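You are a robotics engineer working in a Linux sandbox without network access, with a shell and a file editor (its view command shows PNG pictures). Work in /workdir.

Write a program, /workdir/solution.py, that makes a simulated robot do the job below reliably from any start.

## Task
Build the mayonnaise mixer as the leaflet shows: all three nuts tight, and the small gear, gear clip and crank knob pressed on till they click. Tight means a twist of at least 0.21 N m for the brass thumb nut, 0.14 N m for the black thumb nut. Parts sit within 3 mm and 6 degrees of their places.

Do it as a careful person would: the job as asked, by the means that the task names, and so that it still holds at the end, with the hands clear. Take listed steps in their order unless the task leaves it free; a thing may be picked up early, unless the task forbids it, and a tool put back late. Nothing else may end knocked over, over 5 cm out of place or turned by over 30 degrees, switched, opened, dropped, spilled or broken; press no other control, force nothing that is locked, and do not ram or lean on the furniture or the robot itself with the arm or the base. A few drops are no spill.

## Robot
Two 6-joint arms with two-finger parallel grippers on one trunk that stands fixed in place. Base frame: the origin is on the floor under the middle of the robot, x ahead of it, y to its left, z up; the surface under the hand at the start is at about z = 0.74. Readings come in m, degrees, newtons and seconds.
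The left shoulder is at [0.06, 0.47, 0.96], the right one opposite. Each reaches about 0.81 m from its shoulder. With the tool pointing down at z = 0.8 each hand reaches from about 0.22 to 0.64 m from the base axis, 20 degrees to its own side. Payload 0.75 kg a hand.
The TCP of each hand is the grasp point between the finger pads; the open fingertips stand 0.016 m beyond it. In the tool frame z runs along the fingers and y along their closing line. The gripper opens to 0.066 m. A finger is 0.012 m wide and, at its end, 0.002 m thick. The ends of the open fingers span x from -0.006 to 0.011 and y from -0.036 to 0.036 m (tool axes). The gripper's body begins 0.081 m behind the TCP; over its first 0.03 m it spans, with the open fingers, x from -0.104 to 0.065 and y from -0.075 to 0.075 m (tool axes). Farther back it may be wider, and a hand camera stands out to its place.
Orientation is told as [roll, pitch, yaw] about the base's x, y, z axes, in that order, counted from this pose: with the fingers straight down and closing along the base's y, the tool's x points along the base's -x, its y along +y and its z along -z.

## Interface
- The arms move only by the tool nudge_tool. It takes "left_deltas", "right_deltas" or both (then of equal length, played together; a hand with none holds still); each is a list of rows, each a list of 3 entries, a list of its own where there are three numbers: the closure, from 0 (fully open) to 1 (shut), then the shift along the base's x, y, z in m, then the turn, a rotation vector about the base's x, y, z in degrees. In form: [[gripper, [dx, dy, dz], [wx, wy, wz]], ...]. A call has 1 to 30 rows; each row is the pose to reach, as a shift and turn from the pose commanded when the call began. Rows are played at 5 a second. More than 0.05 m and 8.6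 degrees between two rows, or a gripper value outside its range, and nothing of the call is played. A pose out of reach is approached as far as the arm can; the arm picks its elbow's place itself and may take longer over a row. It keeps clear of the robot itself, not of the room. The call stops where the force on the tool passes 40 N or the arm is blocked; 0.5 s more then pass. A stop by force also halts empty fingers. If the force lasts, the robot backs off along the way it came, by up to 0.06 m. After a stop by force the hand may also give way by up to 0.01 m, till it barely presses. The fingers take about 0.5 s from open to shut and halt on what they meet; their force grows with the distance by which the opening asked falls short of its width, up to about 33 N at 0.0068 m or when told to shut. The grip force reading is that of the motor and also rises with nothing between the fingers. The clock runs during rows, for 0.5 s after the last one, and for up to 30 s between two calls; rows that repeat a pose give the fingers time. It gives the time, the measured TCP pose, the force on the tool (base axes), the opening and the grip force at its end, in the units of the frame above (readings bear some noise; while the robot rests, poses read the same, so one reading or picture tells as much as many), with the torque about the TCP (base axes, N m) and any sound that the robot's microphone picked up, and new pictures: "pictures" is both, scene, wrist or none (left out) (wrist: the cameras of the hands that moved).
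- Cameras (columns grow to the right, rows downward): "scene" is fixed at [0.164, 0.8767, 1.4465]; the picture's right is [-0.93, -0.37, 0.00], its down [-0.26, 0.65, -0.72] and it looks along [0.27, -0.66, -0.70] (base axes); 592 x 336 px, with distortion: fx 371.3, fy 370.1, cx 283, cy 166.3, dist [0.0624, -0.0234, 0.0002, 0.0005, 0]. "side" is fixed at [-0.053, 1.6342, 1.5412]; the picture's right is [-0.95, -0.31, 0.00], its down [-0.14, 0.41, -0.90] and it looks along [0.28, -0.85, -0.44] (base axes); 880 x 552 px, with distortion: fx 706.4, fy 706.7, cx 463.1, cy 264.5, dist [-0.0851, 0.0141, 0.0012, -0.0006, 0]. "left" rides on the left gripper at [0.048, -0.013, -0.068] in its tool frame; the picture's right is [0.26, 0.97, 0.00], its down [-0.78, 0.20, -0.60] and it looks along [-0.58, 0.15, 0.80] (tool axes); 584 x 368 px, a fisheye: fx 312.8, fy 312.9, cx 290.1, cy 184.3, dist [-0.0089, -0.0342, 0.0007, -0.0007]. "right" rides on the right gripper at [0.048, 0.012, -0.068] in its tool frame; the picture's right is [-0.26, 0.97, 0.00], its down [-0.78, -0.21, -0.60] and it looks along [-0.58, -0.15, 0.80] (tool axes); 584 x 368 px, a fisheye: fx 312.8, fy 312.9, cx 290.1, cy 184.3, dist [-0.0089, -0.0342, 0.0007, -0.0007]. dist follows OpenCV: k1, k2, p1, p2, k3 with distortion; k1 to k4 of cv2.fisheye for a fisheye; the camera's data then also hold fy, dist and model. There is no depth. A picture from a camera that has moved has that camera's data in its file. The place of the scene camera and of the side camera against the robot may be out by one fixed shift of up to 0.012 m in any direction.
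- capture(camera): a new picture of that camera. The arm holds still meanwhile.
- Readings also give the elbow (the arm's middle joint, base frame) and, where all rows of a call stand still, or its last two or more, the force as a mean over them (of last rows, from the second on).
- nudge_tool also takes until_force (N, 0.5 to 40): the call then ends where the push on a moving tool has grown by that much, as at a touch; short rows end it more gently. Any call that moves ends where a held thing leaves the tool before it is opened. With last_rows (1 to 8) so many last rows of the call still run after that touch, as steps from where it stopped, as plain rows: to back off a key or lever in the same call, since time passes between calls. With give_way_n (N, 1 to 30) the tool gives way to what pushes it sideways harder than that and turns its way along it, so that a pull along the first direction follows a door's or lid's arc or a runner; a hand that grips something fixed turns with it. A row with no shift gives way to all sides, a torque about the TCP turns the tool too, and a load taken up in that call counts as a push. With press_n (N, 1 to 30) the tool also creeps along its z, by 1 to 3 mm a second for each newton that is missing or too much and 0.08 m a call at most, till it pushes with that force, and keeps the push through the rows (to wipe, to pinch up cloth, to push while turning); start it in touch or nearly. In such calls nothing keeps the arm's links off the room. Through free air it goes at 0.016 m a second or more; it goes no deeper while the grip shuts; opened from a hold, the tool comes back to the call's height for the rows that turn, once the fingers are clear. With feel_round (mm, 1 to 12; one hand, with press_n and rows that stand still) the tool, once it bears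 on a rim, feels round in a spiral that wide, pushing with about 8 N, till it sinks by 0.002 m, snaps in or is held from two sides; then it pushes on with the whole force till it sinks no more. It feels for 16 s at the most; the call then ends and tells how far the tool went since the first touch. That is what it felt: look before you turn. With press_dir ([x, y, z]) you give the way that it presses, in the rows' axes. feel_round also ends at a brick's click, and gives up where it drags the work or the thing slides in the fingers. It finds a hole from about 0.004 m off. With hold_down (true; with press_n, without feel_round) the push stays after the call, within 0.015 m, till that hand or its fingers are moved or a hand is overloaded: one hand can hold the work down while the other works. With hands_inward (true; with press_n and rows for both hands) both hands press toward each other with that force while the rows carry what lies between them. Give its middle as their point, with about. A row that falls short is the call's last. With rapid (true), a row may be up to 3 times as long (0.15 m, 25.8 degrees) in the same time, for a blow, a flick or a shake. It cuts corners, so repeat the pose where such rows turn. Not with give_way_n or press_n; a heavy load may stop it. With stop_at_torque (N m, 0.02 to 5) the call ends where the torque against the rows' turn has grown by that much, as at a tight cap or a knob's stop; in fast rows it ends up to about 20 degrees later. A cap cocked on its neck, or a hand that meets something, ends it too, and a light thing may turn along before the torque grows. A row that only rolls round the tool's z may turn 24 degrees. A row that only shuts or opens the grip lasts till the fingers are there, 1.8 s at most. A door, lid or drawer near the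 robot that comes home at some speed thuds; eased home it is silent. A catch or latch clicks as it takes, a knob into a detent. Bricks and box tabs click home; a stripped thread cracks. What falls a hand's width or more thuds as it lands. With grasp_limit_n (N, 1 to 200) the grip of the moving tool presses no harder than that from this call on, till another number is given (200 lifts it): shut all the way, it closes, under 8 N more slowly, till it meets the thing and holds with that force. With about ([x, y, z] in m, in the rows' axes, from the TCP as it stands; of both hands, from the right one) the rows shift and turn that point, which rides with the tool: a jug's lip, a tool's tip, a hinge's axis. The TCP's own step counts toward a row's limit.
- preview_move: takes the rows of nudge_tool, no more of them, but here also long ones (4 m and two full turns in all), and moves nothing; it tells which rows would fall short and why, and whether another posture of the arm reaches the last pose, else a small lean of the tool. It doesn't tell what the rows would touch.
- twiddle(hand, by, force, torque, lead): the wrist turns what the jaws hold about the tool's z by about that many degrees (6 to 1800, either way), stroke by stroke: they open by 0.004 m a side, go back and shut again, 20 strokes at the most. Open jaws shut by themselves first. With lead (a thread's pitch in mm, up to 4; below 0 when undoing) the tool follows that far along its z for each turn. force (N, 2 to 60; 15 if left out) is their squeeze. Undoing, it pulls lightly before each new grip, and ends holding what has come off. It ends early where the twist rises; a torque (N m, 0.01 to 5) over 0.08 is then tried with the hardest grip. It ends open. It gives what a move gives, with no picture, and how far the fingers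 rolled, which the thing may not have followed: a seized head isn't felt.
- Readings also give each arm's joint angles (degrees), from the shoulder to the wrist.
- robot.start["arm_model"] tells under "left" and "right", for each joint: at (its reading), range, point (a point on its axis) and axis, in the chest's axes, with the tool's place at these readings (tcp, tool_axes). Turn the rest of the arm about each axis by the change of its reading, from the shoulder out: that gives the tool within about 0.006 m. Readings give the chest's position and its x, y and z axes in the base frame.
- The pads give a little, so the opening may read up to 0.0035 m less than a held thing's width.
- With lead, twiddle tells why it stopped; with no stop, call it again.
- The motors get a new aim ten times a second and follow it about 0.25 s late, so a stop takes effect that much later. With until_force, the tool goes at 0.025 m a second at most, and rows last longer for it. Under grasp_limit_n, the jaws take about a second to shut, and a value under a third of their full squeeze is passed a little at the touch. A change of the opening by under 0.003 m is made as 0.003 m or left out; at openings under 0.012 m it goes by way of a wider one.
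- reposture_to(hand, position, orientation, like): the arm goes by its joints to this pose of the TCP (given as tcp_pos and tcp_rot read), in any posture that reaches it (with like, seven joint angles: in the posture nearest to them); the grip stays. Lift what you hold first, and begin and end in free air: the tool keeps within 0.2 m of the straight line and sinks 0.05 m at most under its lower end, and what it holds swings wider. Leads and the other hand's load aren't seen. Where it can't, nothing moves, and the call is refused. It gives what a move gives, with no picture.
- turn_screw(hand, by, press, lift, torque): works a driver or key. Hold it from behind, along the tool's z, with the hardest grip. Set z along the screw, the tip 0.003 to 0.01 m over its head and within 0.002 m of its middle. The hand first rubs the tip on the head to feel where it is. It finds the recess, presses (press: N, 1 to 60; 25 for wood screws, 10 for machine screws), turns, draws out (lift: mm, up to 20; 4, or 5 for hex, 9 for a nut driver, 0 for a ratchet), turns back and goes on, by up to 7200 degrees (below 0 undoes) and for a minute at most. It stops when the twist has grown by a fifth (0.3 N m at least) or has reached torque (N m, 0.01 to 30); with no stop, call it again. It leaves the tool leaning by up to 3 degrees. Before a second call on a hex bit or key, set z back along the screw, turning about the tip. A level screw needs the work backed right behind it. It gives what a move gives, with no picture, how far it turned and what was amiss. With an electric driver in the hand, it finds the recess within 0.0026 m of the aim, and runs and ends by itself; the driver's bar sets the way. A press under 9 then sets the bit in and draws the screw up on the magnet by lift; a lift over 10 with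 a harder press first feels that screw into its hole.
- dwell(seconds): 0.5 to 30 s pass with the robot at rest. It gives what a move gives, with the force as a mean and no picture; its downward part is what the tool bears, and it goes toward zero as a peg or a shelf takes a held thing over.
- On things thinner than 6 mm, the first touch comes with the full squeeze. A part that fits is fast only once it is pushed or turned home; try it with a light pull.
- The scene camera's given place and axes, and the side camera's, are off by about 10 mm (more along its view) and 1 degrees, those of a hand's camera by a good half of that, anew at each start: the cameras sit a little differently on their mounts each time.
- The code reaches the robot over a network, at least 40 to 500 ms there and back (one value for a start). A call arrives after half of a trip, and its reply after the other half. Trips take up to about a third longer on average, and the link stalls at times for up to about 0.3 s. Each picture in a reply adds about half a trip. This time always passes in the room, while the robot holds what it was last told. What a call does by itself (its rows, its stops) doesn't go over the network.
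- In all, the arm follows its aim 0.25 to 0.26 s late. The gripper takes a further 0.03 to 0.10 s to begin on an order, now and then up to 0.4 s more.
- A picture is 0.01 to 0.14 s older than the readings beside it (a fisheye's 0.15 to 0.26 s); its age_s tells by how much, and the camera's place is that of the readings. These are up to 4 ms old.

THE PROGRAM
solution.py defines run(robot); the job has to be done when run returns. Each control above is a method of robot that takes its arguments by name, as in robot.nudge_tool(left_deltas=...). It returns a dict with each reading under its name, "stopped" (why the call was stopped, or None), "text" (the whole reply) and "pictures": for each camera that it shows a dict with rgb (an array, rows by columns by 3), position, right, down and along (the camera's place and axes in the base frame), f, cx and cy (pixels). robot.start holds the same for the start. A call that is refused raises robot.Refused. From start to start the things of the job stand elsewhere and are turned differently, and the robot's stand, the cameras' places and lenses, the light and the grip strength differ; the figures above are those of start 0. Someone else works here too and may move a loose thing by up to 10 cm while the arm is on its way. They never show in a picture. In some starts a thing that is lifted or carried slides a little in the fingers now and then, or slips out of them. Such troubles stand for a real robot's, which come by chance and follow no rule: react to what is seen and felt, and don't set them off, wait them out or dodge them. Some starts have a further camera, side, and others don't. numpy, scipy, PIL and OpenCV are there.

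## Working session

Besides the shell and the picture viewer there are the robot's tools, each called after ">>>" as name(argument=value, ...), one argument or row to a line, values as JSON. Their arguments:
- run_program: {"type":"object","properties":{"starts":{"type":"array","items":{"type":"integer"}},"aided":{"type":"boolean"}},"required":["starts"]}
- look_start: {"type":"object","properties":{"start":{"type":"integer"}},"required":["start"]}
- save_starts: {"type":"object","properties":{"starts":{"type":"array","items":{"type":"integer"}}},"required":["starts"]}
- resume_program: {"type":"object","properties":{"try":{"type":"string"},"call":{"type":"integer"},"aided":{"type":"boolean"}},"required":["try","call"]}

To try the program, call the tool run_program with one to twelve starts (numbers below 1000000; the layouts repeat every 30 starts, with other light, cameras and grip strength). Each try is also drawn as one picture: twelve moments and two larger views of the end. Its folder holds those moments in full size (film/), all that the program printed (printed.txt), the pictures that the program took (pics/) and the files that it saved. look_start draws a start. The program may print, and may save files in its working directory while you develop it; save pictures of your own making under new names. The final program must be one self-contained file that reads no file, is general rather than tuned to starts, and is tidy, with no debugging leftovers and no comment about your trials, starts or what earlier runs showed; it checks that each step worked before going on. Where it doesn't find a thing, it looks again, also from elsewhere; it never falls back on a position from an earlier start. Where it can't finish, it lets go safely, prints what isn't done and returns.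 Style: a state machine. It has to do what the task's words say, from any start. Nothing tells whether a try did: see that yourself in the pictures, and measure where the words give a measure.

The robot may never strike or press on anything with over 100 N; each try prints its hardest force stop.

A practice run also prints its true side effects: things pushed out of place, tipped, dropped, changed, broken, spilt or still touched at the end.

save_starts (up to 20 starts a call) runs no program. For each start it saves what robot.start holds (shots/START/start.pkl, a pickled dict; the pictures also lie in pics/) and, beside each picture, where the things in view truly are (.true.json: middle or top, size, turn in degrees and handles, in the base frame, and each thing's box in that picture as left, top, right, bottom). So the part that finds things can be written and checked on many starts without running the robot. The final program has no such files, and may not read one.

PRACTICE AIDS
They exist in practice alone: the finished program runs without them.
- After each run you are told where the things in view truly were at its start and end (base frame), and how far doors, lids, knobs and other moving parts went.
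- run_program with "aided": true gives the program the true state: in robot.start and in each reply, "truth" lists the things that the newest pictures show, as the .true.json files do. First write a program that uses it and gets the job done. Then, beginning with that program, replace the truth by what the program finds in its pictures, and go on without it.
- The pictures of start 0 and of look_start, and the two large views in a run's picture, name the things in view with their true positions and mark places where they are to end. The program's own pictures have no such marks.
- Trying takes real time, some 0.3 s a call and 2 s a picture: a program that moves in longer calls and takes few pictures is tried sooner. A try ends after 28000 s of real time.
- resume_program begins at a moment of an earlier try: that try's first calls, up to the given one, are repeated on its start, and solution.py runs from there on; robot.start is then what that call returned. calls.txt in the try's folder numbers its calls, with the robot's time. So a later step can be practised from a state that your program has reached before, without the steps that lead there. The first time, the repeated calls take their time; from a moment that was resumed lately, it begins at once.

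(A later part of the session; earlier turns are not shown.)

```bash
cd /workdir && ls && wc -l src/*
```

```text
dev
held.pkl
old
pics
runs
shots
solution.py
src
start0
v
   113 src/10_geometry.py
   324 src/20_vision.py
    79 src/30_shapes.py
   165 src/35_parts.py
   223 src/40_arm.py
   171 src/50_planning.py
    97 src/60_calibration.py
   294 src/65_finding.py
   189 src/70_handling.py
   748 src/80_assembly.py
  2403 total
```

```bash
cd /workdir && cat src/80_assembly*
```

```text
# ----------------------------------------------------------------------------
# The job, as a state machine: each state is a method that gives the next one.
# ----------------------------------------------------------------------------
PITCH, THREAD = 1.25, 7.5    # of the nuts: how far they sink in a turn, and in all
FREE_TURN = 2070    # the degrees that a nut turns before it comes near its seat
TIGHT = {'brass nut': 0.21, 'black nut': 0.14}    # N m
SEARCH_ORDER = (('deck', 'large gear', 'collar', 'middle gear'), ('lemon dripper', 'oil dripper', 'knob', 'brass nut'),
                ('jar',), ('beater',), ('small gear', 'black nut', 'needle', 'clip'))
MOST_SETBACKS = 14    # for one thing
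EASY_REACH, HARD_REACH = 648.0, 705.0    # from a shoulder, as seen from above
MOST_PULL = 38.0    # how far the base may be drawn from where it stood


@dataclass(eq=False)
class Thing:
    """One of the kit's parts, and its step in the leaflet."""
    part: Part
    parent: object    # the thing that it sits on
    seat: np.ndarray    # its pose on that thing
    depth: float    # how far it slides on or in
    rise: float    # how far over its seat it is clear of everything
    joint: str
    pose: np.ndarray = None    # None while it is in a hand or hasn't been found
    placed: bool = False
    fast: bool = False
    done: bool = False
    turned: float = 0.0
    stops: float = 0.0    # how often the twist has ended a stroke
    fell: bool = False
    setbacks: int = 0
    searches: int = 0
    tries: int = 0    # how often it was to be taken from where it is
    stopovers: int = 0
    misfits: int = 0    # how often it didn't go on
    doubts: int = 0    # how often it was found wanting in its place
    missed_at: tuple = ()    # the spots where it was looked for in vain
    missed_by: tuple = ()    # the tool poses in which the fingers failed to take it

    @property
    def place(self):
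        return self.parent.pose @ self.seat

    @property
    def middle(self):
        return apply(self.pose, self.part.middle)

    @property
    def tilts(self):
        return tuple(sorted({*self.part.tilts, *(self.part.tumbles if self.fell or len(self.missed_at) + self.searches > 2 else ())}))


def kit():
    """The things in the order of the leaflet's steps."""
    def thing(name, parent, at, depth, joint='rest', rise=0):
        things.append(Thing(PARTS[name], parent, pose(at), depth, max(depth, rise) + 12, joint))
        return things[-1]
    base = Thing(PARTS['base'], None, None, 0, 0, 'rest', np.eye(4), placed=True, fast=True, done=True)
    things = [base]
    jar = thing('jar', base, (0, 0, BASE_TOP), 5)
    thing('beater', jar, (0, 0, 5), 20.5)
    thing('collar', jar, (0, 0, 68), 7)
    deck = thing('deck', base, (0, 0, POST_TOP), 23)
    for at in POSTS[:2]:
        thing('brass nut', base, (*at, POST_TOP + 10), 11.1, 'screw')
    thing('small gear', deck, (0, 0, 10), 16, 'press')
    thing('middle gear', deck, (33.1, 0, 10), 18)
    thing('clip', deck, (33.1, 0, 20), 8, 'press')
    crank = thing('large gear', deck, (93.8, 0, 10), 32)
    thing('black nut', deck, (93.8, 0, 32), 10, 'screw')
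    thing('knob', crank, (*CRANK_PIN, 10), 12.5, 'press')
    cups = [thing(name, deck, (-28, y, -1.3), 11.1) for name, y in (('oil dripper', 24), ('lemon dripper', -24))]
    for cup in cups:
        thing('needle', cup, (0, 0, 10), 14, rise=40)
    return things


def thread_height(nut):
    return nut.place[2, 3] + max(THREAD - PITCH * nut.turned / 360, 0)


class Scene:
    """What is known of the table, and the looking that keeps it known."""

    def __init__(self, robot):
        origin = find_mixer(robot)
        self.hands = [Hand(robot, name, origin) for name in SIDE]
        self.hand = self.hands[1]
        self.things = kit()
        self.base, self.deck = self.named('base'), self.named('deck')
        self.clutter = upright(ROOM_FOR_PARTS, ROOM_FOR_LEAFLET)
        self.home = self.base.middle    # where the base stood at first
        self.slid = np.zeros(3)    # how far it has been drawn since the tray was last seen
        self.mixer_lost = False

    def named(self, name):
        return next(thing for thing in self.things if thing.part.name == name)

    def missing(self):
        return [thing for thing in self.things if thing.pose is None]

    def shapes(self, *but):
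        return [(thing.part.shape, thing.pose) for thing in self.things if thing.pose is not None and thing not in but]

    def hiders(self, *but):
        return upright(*STANDS) + self.shapes(*but)

    def obstacles(self, *but):
        robot = pose(np.mean([hand.errors[:3] - hand.shoulder for hand in self.hands], 0))
        return upright(*SURFACES) + [(ROBOT_PLATE, robot)] + self.clutter + self.hiders(*but)

    def neighbours(self, thing, within):
        """The loose things next to one, the nearest first."""
        gaps = {other: distances(apply(other.pose, other.part.shape.skin), [(thing.part.shape, thing.pose)], within).min()
                for other in self.things if other is not thing and other.pose is not None and not other.placed}
        return sorted((other for other in gaps if gaps[other] < within), key=gaps.get)

    def use(self, hand):
        """Makes room for that hand."""
        if self.hand is not hand:
            park(self.hand, self.obstacles())
        self.hand = hand

    def look_at(self, at, distance, count=1, steepness=0.85, but=None):
        """Pictures of a spot from several sides, as near to that distance as a hand can get."""
        obstacles, hiders = self.obstacles(), self.hiders(but)
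        for further in (0, 45, 105, 180):
            for hand in sorted(self.hands, key=lambda hand: norm(hand.errors[:2] - at[:2]) - 120 * (hand is self.hand)):
                q, sides = lookouts(hand, at, distance + further, obstacles)
                if len(q) < 20:
                    continue
                self.use(hand)
                hidden = np.any([shape.hides(apply(inv(T), at + 200 * sides), apply(inv(T), at)) for shape, T in hiders], 0)
                views, cost = [], 5 * np.abs(sides[:, 2] - steepness) + 4 * hidden
                for _ in range(count):
                    choice = np.argmin(cost + 0.3 * effort(hand, q))
                    views.append(look_from(hand, q[choice], obstacles))
                    cost += 3 * np.maximum(0, 1 - angle(sides, sides[choice]) / 45)
                return views
        return []

    def look_over(self, xs, ys, distance, steepness):
        """Pictures of the table at a grid of spots, from well above what may lie there."""
        known, self.clutter = self.clutter, self.clutter + upright(ROOM_FOR_PARTS)
        try:
            return [view for k, y in enumerate(ys[::-SIDE[self.hand.name]]) for x in xs[::(-1) ** k]
                    for view in self.look_at(np.array([x, y, 0]), distance, steepness=steepness)]
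        finally:
            self.clutter = known

    def find(self, charts, things, taken=()):
        """Gives each of the things the best fit in the charts that no other thing has a better claim to, and that
        is clear of the shapes that are taken. A weak fit has to wait for a second search, among fewer spots."""
        for names, least in product(SEARCH_ORDER, (0.4, 0.2)):
            wanted, claims = [thing for thing in things if thing.part.name in names and thing.pose is None], []
            for part, thing in {thing.part: thing for thing in wanted}.items():
                count = sum(other.part is part for other in wanted) + len(thing.missed_at)
                for fit in (fit for chart in charts for fit in search_chart(chart, part, count, self.hiders() + self.clutter, thing.tilts)):
                    doubts = sum(norm(apply(fit.pose, part.middle) - at) < 25 for at in thing.missed_at)
                    doubts += 2 * overlaps(part, fit.pose, self.clutter) + 0.5 * (off_tray(apply(fit.pose, part.middle)) > 70)
                    claims.append((fit.score * 0.7 ** doubts, part, rested(part, fit.pose, self.shapes())))
            for score, part, T in sorted(claims, key=lambda claim: -claim[0]):
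                thing = next((thing for thing in wanted if thing.part is part and thing.pose is None), None)
                note('claim', part.name, score, apply(T, part.middle), bool(thing)) if score > least and not overlaps(part, T, [*taken, *self.shapes()]) else 0
                if thing and score > least and not overlaps(part, T, [*taken, *self.shapes()]):
                    thing.pose = T

    def search(self, things, around=None):
        """Looks for the things round a spot, or over the whole table."""
        if around is None:
            views = self.look_over((-125, 0, 140), np.linspace(-520, 580, 9), 250, (0.95, 0.85, 0.75)[things[0].searches % 3])
            low, high = (-215, -680), (340, 760)
        else:
            x, y, _ = around
            views = self.look_over((x - 55, x + 55), (y - 60, y + 60), 230, 1.0)
            low, high = (max(x - 170, -215), y - 170), (x + 170, y + 170)
        charts = [Chart(views, low, high, self.shapes(), height=height) for height in (9, 58)]
        if things[0].fell and self.deck.placed:
            charts.append(Chart(views, (-130, -160), (150, 160), self.shapes(), DECK_TOP))
        self.find(charts, things, [(cup.part.shape, cup.place) for cup in self.things if 'dripper' in cup.part.name and self.deck.placed])

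    def spot(self, thing, views, least=0.33):
        """Looks for a loose thing close to where it was last seen. False if it isn't there."""
        part, others = thing.part, self.hiders(thing)
        fit = best_fit(views, part, [(1.0, thing.pose)] + search_near(views, part, thing.middle, 14, others, thing.tilts), others)
        note('spot', part.name, fit.score, fit.count, apply(fit.pose, part.middle) - thing.middle, angle(fit.pose[:3, 2], Z), above_ground(part, fit.pose, others))
        if fit.score > least:
            thing.pose = rested(part, fit.pose, others)
        return fit.score > least

    def move_mixer(self, step):
        for thing in self.things:
            if thing.placed:
                thing.pose = step @ thing.pose

    def follow_mixer(self, views):
        """Allows for a slip of the base on the tray; the deck shows it best once it is on. False if it isn't seen."""
        root = self.deck if self.deck.done else self.base
        shape, others = root.part.shape, self.hiders(root)

        def best(starts, reach):
            fits = [fit_shape(views, shape, T, [4, 4, 1.5, 0.2, 0.2, 1.5], reach, others) for T in starts]
            return max(fits, key=lambda fit: fit.score)
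        fit = max(best([root.pose], 8), best([root.pose], 18), key=lambda fit: fit.score)
        if fit.score < 0.65:
            x, y, way = grid((-10, 0, 10), (-10, 0, 10), np.arange(-15, 16, 5))
            fit = best([fit.pose, best(root.pose @ shift(x, y) @ spin(2, way), 14).pose], 8)
        note('mixer', fit.score, fit.count, twist(fit.pose, root.pose), 'base', self.base.pose[:2, 3], heading(self.base.pose[:3, 0]))
        if fit.score < 0.5 or fit.count < 130:
            return False
        step = levelled(fit.pose) @ inv(levelled(root.pose))
        if np.linalg.norm(apply(step, BASE.skin) - BASE.skin, axis=1).max() > 1.8:
            self.move_mixer(step)
        for view in views:
            view.pose = root.pose @ inv(fit.pose) @ view.pose
        return True

    def follow_tray(self, views):
        """Allows for the tray having slid along with the base. False if it isn't seen."""
        fits = [fit_shape(views, TRAY, pose(share * self.slid), [8, 8, 1.5, 0.2, 0.2, 2], 14, self.shapes()) for share in np.linspace(0, 1, 5)]
        fit = max(fits, key=lambda fit: fit.score)
        note('tray', fit.score, fit.count, twist(fit.pose, np.eye(4)), self.slid)
        if fit.score > 0.4:
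            self.move_tray(levelled(fit.pose))
        return fit.score > 0.4

    def move_tray(self, step):
        """As places are told from the tray, it is all else that shifts."""
        back = inv(step)
        for hand in self.hands:
            hand.errors[:4] = *apply(back, hand.errors[:3]), hand.errors[3] + heading(back[:3, 0])
        for thing in self.things:
            if thing.pose is not None and (thing.placed or off_tray(thing.middle) > 0):
                thing.pose = back @ thing.pose
        self.clutter, self.home, self.slid = [(shape, back @ T) for shape, T in self.clutter], apply(back, self.home), np.zeros(3)

    def follow_crank(self, views):
        """Sees where the crank's pin is, as the large gear is free to turn."""
        gear = self.named('large gear')
        others = self.hiders(gear)
        fit = turned_to_pin(views, gear.part, refit(views, gear.part, gear.pose, others).pose, others)
        note('crank', fit.score, heading(fit.pose[:3, 0]), heading(gear.pose[:3, 0]))
        if fit.score > 0.4:
            gear.pose = gear.pose @ spin(2, heading(fit.pose[:3, 0]) - heading(gear.pose[:3, 0]))

    def takes(self, thing, obstacles):
        """The holds that take the thing. One that is like a failed one costs more."""
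        poses = thing.pose @ thing.part.spins
        tools = poses @ np.array([grip.pose for grip in thing.part.grips])[:, None]
        alike = sum((np.abs(tools[..., :3, 1] @ T[:3, 1]) > 0.92) & (tools[..., :3, 2] @ T[:3, 2] > 0.96) for T in thing.missed_by)
        return holds(self.hands, thing.part, poses, LIFT, obstacles, 0.5, 1.5 * alike)

    def can_take(self, thing, obstacles):
        return min(hold.cost for hold in self.takes(thing, obstacles)) < 12

    def pull_steps(self):
        """The shifts of the base that there is room for, beginning with none. The tray goes along for half the way at least."""
        loose = np.vstack([apply(T, shape.skin) for shape, T in self.hiders(*(thing for thing in self.things if thing.placed))])
        steps = spin(2, np.arange(90, 271, 5))[:, None, :3, 0] * np.arange(4, 2 * MOST_PULL, 2)[:, None]
        gap = min(distances(loose, base_among(self.shapes()), 10).min() - 1, 9)
        room = np.array([[distances(loose - step / 2, base_among(self.shapes()), 10).min() > gap for step in row] for row in steps])
        near_home = np.linalg.norm(steps + self.base.middle - self.home, axis=2) < MOST_PULL
        return np.vstack([np.zeros(3), steps[np.cumprod(room, 1).astype(bool) & near_home]])

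    def pull_for_crank(self):
        """The shift of the base that brings the crank's axle into easy reach. None if there is no need, or little to gain."""
        steps = self.pull_steps()
        axle = apply(self.base.pose, (*POSTS[2], 0)) + steps
        far = np.min([np.linalg.norm(axle[:, :2] - hand.errors[:2], axis=1) for hand in self.hands], 0)
        cost = np.maximum(far, EASY_REACH) + 0.2 * np.linalg.norm(steps, axis=1)
        return steps[cost.argmin()] if cost[0] > max(cost.min() + 10, HARD_REACH) else None

    def pull_from(self, thing):
        """The shift of the base that leaves most room round a thing beside the tray. None if that is of no use."""
< truncated lines 274-474 >
...t.name}')

    def take_part(self):
        scene, thing, part, hand, grip = self.scene, self.thing, self.thing.part, self.hand, self.grip
        thing.missed_by += thing.pose @ grip.pose,
        thing.pose = grasp(hand, part, grip, thing.pose, scene.obstacles(), scene.hiders(thing))
        hand.load = part.shape, squared(inv(hand.tool) @ thing.pose, grip)
        thing.pose, thing.missed_at, thing.searches, thing.tries = None, (), 0, 0
        go_straight(hand, shift(z=LIFT) @ hand.tool, 8, rest=2, pictures='wrist')
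        measure_load(hand, part, grip)
        thing.missed_by = ()
        return self.put_down if self.stopover else self.carry_part

    def bring_over(self, goal, rise, higher=12):
        """Carries the part to that height over a pose, and sees how it is held then."""
        hand = self.hand
        travel(hand, hand.joints_for(tool_for(hand, goal, rise + higher)), self.scene.obstacles())
        for _ in range(3):
            go_straight(hand, tool_for(hand, goal, rise), 8, rest=2, pictures='wrist')
            if measure_load(hand, self.thing.part, self.grip) < 3:
                break

    def put_down(self):
        hand, goal = self.hand, self.goal
        self.bring_over(goal, 20)
        hand.steer(tool_for(hand, goal, 5), hand.load[1][:3, 3])
        hand.steer(tool_for(hand, goal, -1), hand.load[1][:3, 3], 2.0, touching=True)
        if height_over(hand, goal) > 0.5:
            bear_down(hand, goal, 2.5)
        note('put down', twist(hand.tool @ hand.load[1], goal))
        self.thing.stopovers += self.thing is self.step
        self.let_go()
        return self.choose_part

    def carry_part(self):
        scene, thing, hand, grip = self.scene, self.thing, self.hand, self.grip
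        (goals, extra), parent = self.goals_of(thing), thing.parent
        cost = access(hand, goals @ inv(hand.load[1]), grip.opening, thing.rise, scene.obstacles()) + extra
        seat = inv(parent.pose) @ goals[cost.argmin()]
        self.bring_over(parent.pose @ seat, thing.rise, 45 if thing.part.name == 'collar' else 12)
        if thing.misfits:
            scene.follow_mixer([hand.view()])
        fit = fit_shape([hand.view()], parent.part.shape, parent.pose, [1, 1, 0.3, 0.3, 0.3, 0.3], 6, scene.hiders(parent), pivot=seat[:3, 3])
        note('parent', fit.score, fit.count, twist(fit.pose @ seat, parent.pose @ seat))
        self.goal = (fit.pose if fit.score > 0.35 else parent.pose) @ seat
        return self.fit_part

    # Fitting it

    def fit_part(self):
        thing, hand = self.thing, self.hand
        self.clicks = hand.clicks
        entered = THREAD + 1.4 if thing.joint == 'screw' else max(thing.depth - 3.3, 1.6)
        if not slide_on(hand, self.goal, thing.depth, entered + min(0.4 * thing.misfits, 1.2)):
            thing.misfits += 1
            raise Trouble(f'the {thing.part.name} does not go on')
        return {'rest': self.seat_part, 'press': self.press_part, 'screw': self.start_nut}[thing.joint]

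    def let_go(self):
        hand = self.hand
        self.thing.pose, hand.load = hand.tool @ hand.load[1], None
        ease(hand)
        work_fingers(hand, self.grip.opening)
        back_off(hand)

    def seat_part(self):
        thing = self.thing
        push_home(self.hand, self.goal, 2.5)
        if height_over(self.hand, self.goal) > min(thing.depth / 2, 5.5):
            raise Trouble(f'the {thing.part.name} does not go home')
        thing.placed = thing.fast = True
        self.let_go()
        return self.check_part

    def press_part(self):
        thing, hand = self.thing, self.hand
        push_home(hand, self.goal, 3.5)
        if height_over(hand, self.goal) > min(thing.depth / 2 + 0.5, 5.5):
            raise Trouble(f'the {thing.part.name} does not go home')
        thing.placed, thing.fast = True, press_down(hand, self.goal, np.arange(9, hand.squeeze, 4), self.clicks)
        self.let_go()
        thing.pose = self.goal
        return self.check_part

    def press_top(self):
        """Presses the part home with the fingertips, which takes no grip."""
        scene, thing = self.scene, self.thing
        top = thing.pose @ shift(z=thing.part.shape.skin[:, 2].max())
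        tools, corners = pressing_tools(top)
        costs = np.array([access(hand, shift(z=3) @ tools, 3, 15, scene.obstacles()) + (angle(tools[:, :3, 2], -Z) / 35) ** 2 for hand in scene.hands])
        k, choice = np.unravel_index(costs.argmin(), costs.shape)
        if not np.isfinite(costs.min()):
            raise Trouble(f'there is no way to press the {thing.part.name}')
        hand, tool, corner = scene.hands[k], tools[choice], corners[choice]
        scene.use(hand)
        hand.set_opening(3)
        view = look_from(hand, hand.joints_for(shift(z=18) @ tool), scene.obstacles())
        fit = refit([view], thing.part, thing.pose, scene.hiders(thing), 1.0, 0.3)
        note('top', hand.name, angle(tool[:3, 2], -Z), fit.score, twist(fit.pose, thing.pose))
        tool = pose(fit.pose[:3, 3] - thing.pose[:3, 3]) @ tool
        hand.steer(shift(z=4) @ tool, corner)
        hand.settle(shift(z=4) @ tool, corner)
        hand.steer(tool, corner, 2.0, touching=True)
        hand.load = Shape(), pose(corner)
        try:
            thing.fast = press_down(hand, tool @ pose(corner), (5, 12, 18, 24, 30, 35), hand.clicks)
        finally:
            hand.load = None
        go_straight(hand, shift(z=25) @ hand.tool, 8)
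        if not thing.fast:
            self.doubt('did not click', thing.pose)
        return self.check_part

    def start_nut(self):
        """Turns the nut onto its thread as far as the hand can from where it is."""
        thing, hand, goal = self.thing, self.hand, self.goal
        centre, G = shift(z=height_over(hand, goal)) @ goal, inv(hand.load[1])
        _, begin, length = best_stroke(hand, centre, G, self.grip.width, self.scene.obstacles())
        thing.placed, thing.stops, thing.turned = True, 0, float(np.clip(length - begin % 360, 0, 180))
        note('first stroke', begin, length, thing.turned, height_over(hand, goal))
        if thing.turned:
            sweep(hand, centre, G, 0, -thing.turned, PITCH * thing.turned / 360, touching=True, push=hand.pushing(-2 * Z, hand.load[1][:3, 3]))
        self.let_go()
        thing.pose = shift(z=THREAD - PITCH * thing.turned / 360) @ goal
        return self.check_part

    def reach_for_nut(self):
        """Brings the fingers round the nut in the way that gives the best strokes."""
        scene, thing, part = self.scene, self.thing, self.thing.part
        if self.wants_pull():
            return self.pull_base
        obstacles, centre = scene.obstacles(thing), thing.pose
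        hand, grip, (_, begin, length) = max(
            ((hand, grip, best_stroke(hand, centre, grip.pose, grip.opening, obstacles))
             for hand in scene.hands for grip in part.grips if grip.opening > grip.width + 10 and abs(grip.lean) < 80),
            key=lambda way: way[2][0] - 0.6 * way[1].cost + 0.2 * (way[0] is self.hand))
        note('strokes', hand.name, grip.lean, length, hand.joints_for(centre @ spin(2, np.array([begin, begin - length / 2, begin - length])) @ grip.pose)[:, 2])
        if length < 20:
            raise Trouble(f'there is no room to turn the {part.name}')
        scene.use(hand)
        hand.set_opening(grip.opening)
        view = look_from(hand, hand.joints_for(centre @ spin(2, begin) @ grip.pose @ shift(z=-STANDOFF)), scene.obstacles())
        fit = refit([view], part, centre, scene.hiders(thing), 1.0, 0.5)
        note('nut', fit.score, twist(fit.pose, centre))
        self.goal = pose((*(fit.pose if fit.score > 0.3 else centre)[:2, 3], thread_height(thing)), centre[:3, :3])
        self.grip, self.stroke = grip, (begin, length)
        go_straight(hand, self.goal @ spin(2, begin) @ grip.pose, 6)
        return self.turn_nut

    def turn_nut(self):
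        """Makes one stroke. The nut is tight once the twist has ended several, or the fingers have long slid on it at
        their hardest grip. Near the seat the strokes are slow, since the hand swings back by what it overruns a stop,
        and the last motion is forward. If the nut draws the fingers aside, it is looked at anew."""
        thing, hand, grip, centre, (begin, length) = self.thing, self.hand, self.grip, self.goal, self.stroke
        tool = centre @ spin(2, begin) @ grip.pose
        hand.settle(tool, (0, 0, 10), 2.0, 2, 3.0)
        work_fingers(hand, 0)
        if not holding(hand, grip):
            raise Trouble(f'the fingers missed the {thing.part.name}')
        centre[:2, 3] += 0.7 * tool[:2, 1] * apply(inv(tool) @ hand.tool, (0, 0, 10))[1]
        slow = thing.stops or thing.turned > FREE_TURN - 10
        stroke = min(length, 35 if slow else FREE_TURN - thing.turned)
        torque = TIGHT[thing.part.name] * (1.17 if thing.turned < FREE_TURN + 300 else 1.03) if slow else 0.16
        reply = sweep(hand, centre, grip.pose, begin, begin - stroke, PITCH * stroke / 360, 2.0 if slow else 7.8, touching=True, stop_at_torque=torque)
        turned = wrap(begin - stroke / 2 - heading((inv(centre) @ hand.tool @ inv(grip.pose))[:3, 0])) + stroke / 2
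        thing.turned += turned
        if 'torque' in (reply['stopped'] or ''):
            thing.stops += 1 if slow else 0.5
        elif thing.turned < FREE_TURN:
            thing.stops = 0
        thing.fast = thing.stops + (turned < 15) + max(thing.turned - FREE_TURN, 0) / 330 >= 3
        centre[2, 3] = thing.pose[2, 3] = thread_height(thing)
        note('stroke', turned, thing.turned, thing.stops, twist(hand.tool, centre @ spin(2, begin - turned) @ grip.pose)[:3], centre[:2, 3] - thing.pose[:2, 3], reply[hand.name + '_torque'][2], hand.squeeze, str(reply['stopped'])[:16], reply.get('heard', ''), yaw_of(thing))
        if thing.fast:
            sweep(hand, centre, grip.pose, begin - turned, begin - turned - 6, pace=2.0, touching=True)
            note('last bit', hand.reply[hand.name + '_torque'][2], hand.reply.get('heard', ''), yaw_of(thing))
        work_fingers(hand, grip.opening)
        if thing.fast or norm(centre[:2, 3] - thing.pose[:2, 3]) > 5:
            back_off(hand)
            return self.check_part
        sweep(hand, centre, grip.pose, begin - turned, begin, pace=16, rapid=True)
        return self.turn_nut

    # Checking it

    def check_part(self):
        """Sees that the part is in its place; a click has told that already. One that isn't fast is made fast."""
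        scene, thing, part = self.scene, self.thing, self.thing.part
        views = scene.look_at(thing.middle, 150 + 0.3 * part.size, 2, (0.8, 0.9, 0.7)[thing.setbacks % 3], thing)
        if thing is not scene.deck:
            scene.follow_mixer(views)
        if scene.named('large gear').placed and not scene.named('knob').done:
            scene.follow_crank(views)
        fit = refit(views, part, thing.pose, scene.hiders(thing), 2.5, 3)
        off, tilt = fit.pose[:3, 3] - thing.place[:3, 3], angle(fit.pose[:3, 2], Z)
        note('CHECK', part.name, fit.score, fit.count, off, tilt, truth_of(self, thing))
        loose = 1.5 if part.name == 'needle' else 1.0
        if thing.fast and thing.joint == 'press':
            off[:] = 0
        elif fit.score < 0.3 or norm(off[:2]) > 4.5 * loose or tilt > 6 * loose or off[2] > 3 + THREAD * (thing.joint == 'screw'):
            self.doubt('is not in its place', fit.pose if fit.score > 0.3 else None)
        elif thing.fast and off[2] > 3:
            thing.fast, thing.stops, thing.turned = False, 0, FREE_TURN - 360 * (off[2] - 2) / PITCH
            raise Trouble(f'the {part.name} is not down')
        thing.done = thing.fast
        off[2] *= not thing.fast
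        thing.pose = thing.place if thing is scene.deck else pose(thing.place[:3, 3] + off) @ spin(2, heading(fit.pose[:3, 0]))
        return self.choose_part if thing.done else self.reach_for_nut if thing.joint == 'screw' else self.press_top

    def inspect(self):
        """The first needle stands loose while the second goes in beside it, so it is checked once more."""
        self.inspected, self.scene.named('needle').done = True, False
        return self.choose_part

    def doubt(self, fault, seen):
        """Has the mixer looked at anew, and a needle's dripper. A part that is found wanting twice is taken anew
        from where it is seen, and so is the needle that it held."""
        scene, thing = self.scene, self.thing
        thing.doubts += 1
        scene.mixer_lost = thing is not scene.deck
        if thing.part.name == 'needle':
            thing.parent.done = False
        if thing.doubts % 2 == 0:
            for lost in [thing] + [other for other in scene.things if other.parent is thing and other.placed]:
                lost.missed_at, lost.fell = (lost.middle,), True
                lost.pose, lost.placed, lost.fast, lost.done = seen if lost is thing else None, False, False, False
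        raise Trouble(f'the {thing.part.name} {fault}')

    # Setbacks, and the end

    def recover(self):
        """Gets the hand clear, and goes on from how things are."""
        scene, thing, hand = self.scene, self.thing, self.hand
        if thing is None:
            return self.get_ready
        if hand.load and holding(hand, self.grip) and not thing.placed:
            ease(hand)
            back_off(hand)
            return self.put_down if self.stopover else self.carry_part
        if hand.load:
            thing.fell, thing.missed_at = True, (apply(hand.tool @ hand.load[1], thing.part.middle),)
        if hand.closure == 1:
            hand.load = None
            work_fingers(hand, self.grip.opening)
        if clearance(hand.tool[None], moving_points(hand), scene.obstacles())[0] < 15:
            back_off(hand)
        return self.choose_part

    def give_up(self):
        """Puts down what the hand holds."""
        scene, hand, part = self.scene, self.hand, self.thing and self.thing.part
        if hand.load and holding(hand, self.grip):
            poses = np.concatenate([resting_poses(part, tilt, scene.hiders() + scene.clutter).reshape(-1, 4, 4) for tilt in part.rests or part.tilts])
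            self.goal = poses[access(hand, poses @ inv(hand.load[1]), self.grip.opening, LIFT, scene.obstacles()).argmin()]
            back_off(hand)
            self.put_down()
        elif hand.closure == 1:
            hand.load = None
            work_fingers(hand, self.grip.opening)
            back_off(hand)
        return self.finish

    def finish(self):
        park(self.hand, self.scene.obstacles())


def run(robot):
    try:
        job = Assembly(robot)
    except Trouble as trouble:
        print(f'Nothing is done: {trouble}.')
        return
    job.run(job.get_ready)
    left = [thing.part.name for thing in job.scene.things if not thing.done]
    print('Not done: ' + ', '.join(left) + '.' if left else 'The mixer is built.')
```

```bash
cd /workdir && sed -n 272,476p src/80_assembly.py
```

```text
    def pull_from(self, thing):
        """The shift of the base that leaves most room round a thing beside the tray. None if that is of no use."""
        steps = self.pull_steps()
        posts = apply(self.base.pose, [(*at, 0) for at in POSTS]) + steps[:, None]
        room = np.linalg.norm((posts - thing.middle)[..., :2], axis=2).min(1)
        return steps[room.argmax()] if off_tray(thing.middle) > 0 and room[0] < min(room.max() - 10, 120) else None


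class Assembly:
    def __init__(self, robot):
        self.robot = robot
        self.scene = Scene(robot)
        self.step = self.scene.things[0]    # the thing whose turn it is
        self.thing = self.grip = self.taken = self.goal = None    # the thing in work, and how it is taken and put
        self.stopover = self.inspected = False
        self.clicks = self.pulls = 0
        self.pull = None    # the shift that the base is to make
        self.stroke = 0, 0    # on a nut: where it begins, and its length

    @property
    def hand(self):
        return self.scene.hand

    def run(self, state):
        while state:
            note('STATE', state.__name__, self.step.part.name)
            checkpoint((self, state.__name__), state.__name__)
            try:
                state = state()
            except (Trouble, self.robot.Refused) as trouble:
                print(f'Setback: {trouble}.')
                note('SETBACK', trouble)
                self.step.setbacks += 1
                over = self.step.setbacks - MOST_SETBACKS
                state = self.recover if over < 0 else self.give_up if over < 3 else None

    # Getting to know the arms and the table

    def get_ready(self):
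        for hand in self.scene.hands:
            self.scene.use(hand)
            calibrate(hand, self.scene.obstacles())
        return self.survey

    def survey(self):
        scene = self.scene
        views = scene.look_over((-115, 105), np.linspace(-480, 540, 9), 260, 1.0)
        for hand in scene.hands:
            hand.cast[:] = colour_cast([view for view in views if view.hand is hand])
        charts, leaflet = [Chart(views, (-205, -580), (300, 720), scene.shapes(), height=height) for height in (9, 58)], find_leaflet(views)
        scene.clutter = upright(ROOM_FOR_LEAFLET) if leaflet is None else [(LEAFLET.shape, leaflet)]
        scene.find(charts, [thing for thing in scene.things if thing.part.name in SEARCH_ORDER[0]])
        scene.clutter += charts[0].cloth(scene.hiders())
        scene.find(charts, scene.missing())
        if scene.missing():
            scene.search(scene.missing())
        for first, second in zip(scene.things, scene.things[1:]):
            if first.part is second.part and second.pose is not None and first.middle[1] < second.middle[1]:
                first.pose, second.pose = second.pose, first.pose
        return self.choose_part

    # Finding the next part

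    def choose_part(self):
        """The next part is that of the next step. Before the deck goes on, what it would shut in is moved."""
        scene = self.scene
        waiting = [thing for thing in scene.things if not thing.done]
        if not waiting:
            return self.finish if self.inspected else self.inspect
        self.step = self.thing = step = waiting[0]
        if scene.mixer_lost:
            return self.find_base
        if self.wants_pull():
            return self.pull_base
        if step.placed:
            return self.check_part
        if step is scene.deck:
            mixer = [(BASE, scene.base.pose), (step.part.shape, step.place)]
            for thing in waiting[1:]:
                if thing.pose is not None and not thing.stopovers and distances(thing.middle[None], mixer[:1], 90)[0] < 80:
                    if not scene.can_take(thing, upright(*SURFACES) + mixer):
                        return self.set_aside(thing)
        return self.search_part if step.pose is None else self.look_at_part

    def set_aside(self, thing):
        self.thing = thing
        thing.stopovers += 1
        return self.look_at_part

    def look_at_part(self):
        scene, thing = self.scene, self.thing
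        misses, thing.tries = len(thing.missed_at), thing.tries + 1
        views = scene.look_at(thing.middle, 125 + 0.43 * thing.part.size, 2, (0.75, 0.85, 0.95)[(misses + thing.tries) % 3], thing)
        if thing.tries > 4 or not views or not scene.spot(thing, views, max(0.33 - 0.02 * misses, 0.26)):
            thing.missed_at, thing.pose, thing.tries = thing.missed_at + (thing.middle,), None, 0
            raise Trouble(f'the {thing.part.name} is not where it was')
        for other in scene.neighbours(thing, 45):
            if other.part.size < 200:
                scene.spot(other, views)
        return self.plan_move

    def search_part(self):
        """Looks round the spot where the part was, and every other time over the whole table."""
        scene, thing = self.scene, self.thing
        thing.searches += 1
        scene.search([thing], thing.missed_at[-1] if thing.missed_at and thing.searches % 2 else None)
        if thing.pose is None:
            raise Trouble(f'the {thing.part.name} is not to be seen')
        return self.look_at_part

    # Shifting the base, where the hands lack reach or room

    def wants_pull(self, thing=None):
        """Whether to draw the base away from that thing, or else to bring the crank's end within reach."""
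        if self.pulls > 3 or not (thing or self.step.part.name in ('large gear', 'black nut')):
            return False
        self.pull = self.scene.pull_from(thing) if thing else self.scene.pull_for_crank()
        return self.pull is not None

    def pull_base(self):
        """Draws the base a little nearer by one of its posts."""
        scene, base, grips = self.scene, self.scene.base, self.scene.base.part.grips
        self.pulls += 1
        ends = (base.pose, scene.obstacles()), (pose(self.pull) @ base.pose, scene.obstacles(*(thing for thing in scene.things if thing.placed)))
        costs = np.array([sum(grip_costs(hand, grips, T[None], 0, obstacles, 0.5)[:, 0] for T, obstacles in ends) for hand in scene.hands])
        costs += [grip.cost + angle((grip.touch - base.part.middle) * (1, 1, 0), self.pull) / 25 for grip in grips]
        k, choice = np.unravel_index(costs.argmin(), costs.shape)
        hand, grip = scene.hands[k], grips[choice]
        note('pull', hand.name, self.pull, costs.min(), grip.touch, grip.lean, heading(grip.pose[:3, 2]))
        if np.isfinite(costs.min()):
            self.thing, self.grip = base, grip
            scene.use(hand)
            seen = grasp(hand, base.part, grip, base.pose, scene.obstacles(), scene.hiders(base))
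            scene.slid, scene.mixer_lost = drag(hand, apply(inv(hand.tool) @ seen, grip.touch), self.pull), True
            scene.move_mixer(pose(scene.slid))
            work_fingers(hand, grip.opening)
            back_off(hand)
        return self.choose_part

    def find_base(self):
        scene, steepness = self.scene, (0.9, 0.8, 0.97)[self.step.setbacks % 3]
        if scene.slid.any() and not scene.follow_tray(scene.look_over((-20,), SIDE[self.hand.name] * np.array([220, 380]), 280, steepness)):
            raise Trouble('the tray is not where it was')
        views = scene.look_at(apply(scene.base.pose, (20, 0, POST_TOP)), 220, 2, steepness, scene.deck)
        if not scene.follow_mixer(views):
            raise Trouble('the mixer is not where it was')
        note('BASE', truth_of(self, scene.deck), yaw_of(scene.deck))
        scene.mixer_lost = False
        return self.choose_part

    # Moving it

    def goals_of(self, thing):
        """The poses that the thing may have in its place, and what speaks against each. The crank's pin is to
        point ahead as in the leaflet, unless that is too far for the hands."""
        if thing.part.name != 'large gear':
            return thing.place @ thing.part.spins, 0.0
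        ways = np.arange(0, 360, 30)
        goals = thing.place @ spin(2, ways)
        far = np.min([np.linalg.norm(apply(goals, (*CRANK_PIN, 0))[:, :2] - hand.errors[:2], axis=1) for hand in self.scene.hands], 0)
        return goals, 7.0 * (ways > 0) + np.maximum(far - 735, 0) / 4

    def plan_move(self):
        """Takes the part straight to its place if one hand can do that well, else by way of the tray."""
        scene, thing, part = self.scene, self.thing, self.thing.part
        takes = scene.takes(thing, scene.obstacles())
        if not np.isfinite(min(hold.cost for hold in takes)):
            return self.make_room
        obstacles, direct = scene.obstacles(thing), np.inf
        if thing is self.step:
            goals, extra = self.goals_of(thing)
            gives = holds(scene.hands, part, goals, thing.rise, obstacles + [(part.shape, goals[0])], 1.0, extra)
            take, give = min(zip(takes, gives), key=lambda pair: pair[0].cost + pair[1].cost)
            direct, self.goal, self.stopover = take.cost + give.cost, give.pose, False
            note('plan', take.hand.name, direct, 'least', min(hold.cost for hold in takes), min(hold.cost for hold in gives), 'lean', take.grip.lean, take.grip.touch, take.grip.opening)
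        else:
            gives = [Hold(grip.cost, hand, grip, None) for hand in scene.hands for grip in part.grips]
            obstacles += [(Shape().tube(90, 0, 160), shift(*at[:2])) for at in (scene.base.middle, self.step.middle)]
        if direct > min(hold.cost for hold in takes) + min(hold.cost for hold in gives) + 3.5 + 3 * thing.stopovers:
            cost, first, rest = plan_stopover(part, takes, gives, scene.hiders(thing) + scene.clutter, obstacles)
            note('stopover', cost, first and (first.hand.name, first.grip.lean, rest[:3, 3].round(), angle(rest[:3, 2], Z).round()))
            if cost < direct + 2.5 - 3 * thing.stopovers:
                take, self.goal, self.stopover, direct = first, rest, True, cost
        if not np.isfinite(direct):
            raise Trouble(f'there is no way to move the {part.name}')
        scene.use(take.hand)
        self.grip, thing.pose = take.grip, take.pose
        return self.take_part

    def make_room(self):
        """Sets aside a neighbour that keeps the fingers from the part, or draws the base away from it."""
        scene, thing = self.scene, self.thing
        near = [other for other in scene.neighbours(thing, 110) if other is not self.step and other.stopovers < 3]
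        for group in [[other] for other in near] + [near[:2], near]:
            if group and scene.can_take(thing, scene.obstacles(*group)):
                for other in group:
                    if scene.can_take(other, scene.obstacles()):
                        return self.set_aside(other)
        if self.wants_pull(thing):
            thing.stopovers = 0
            return self.pull_base
        thing.tries += 1
        raise Trouble(f'there is no way to take the {thing.part.name}')

    def take_part(self):
```

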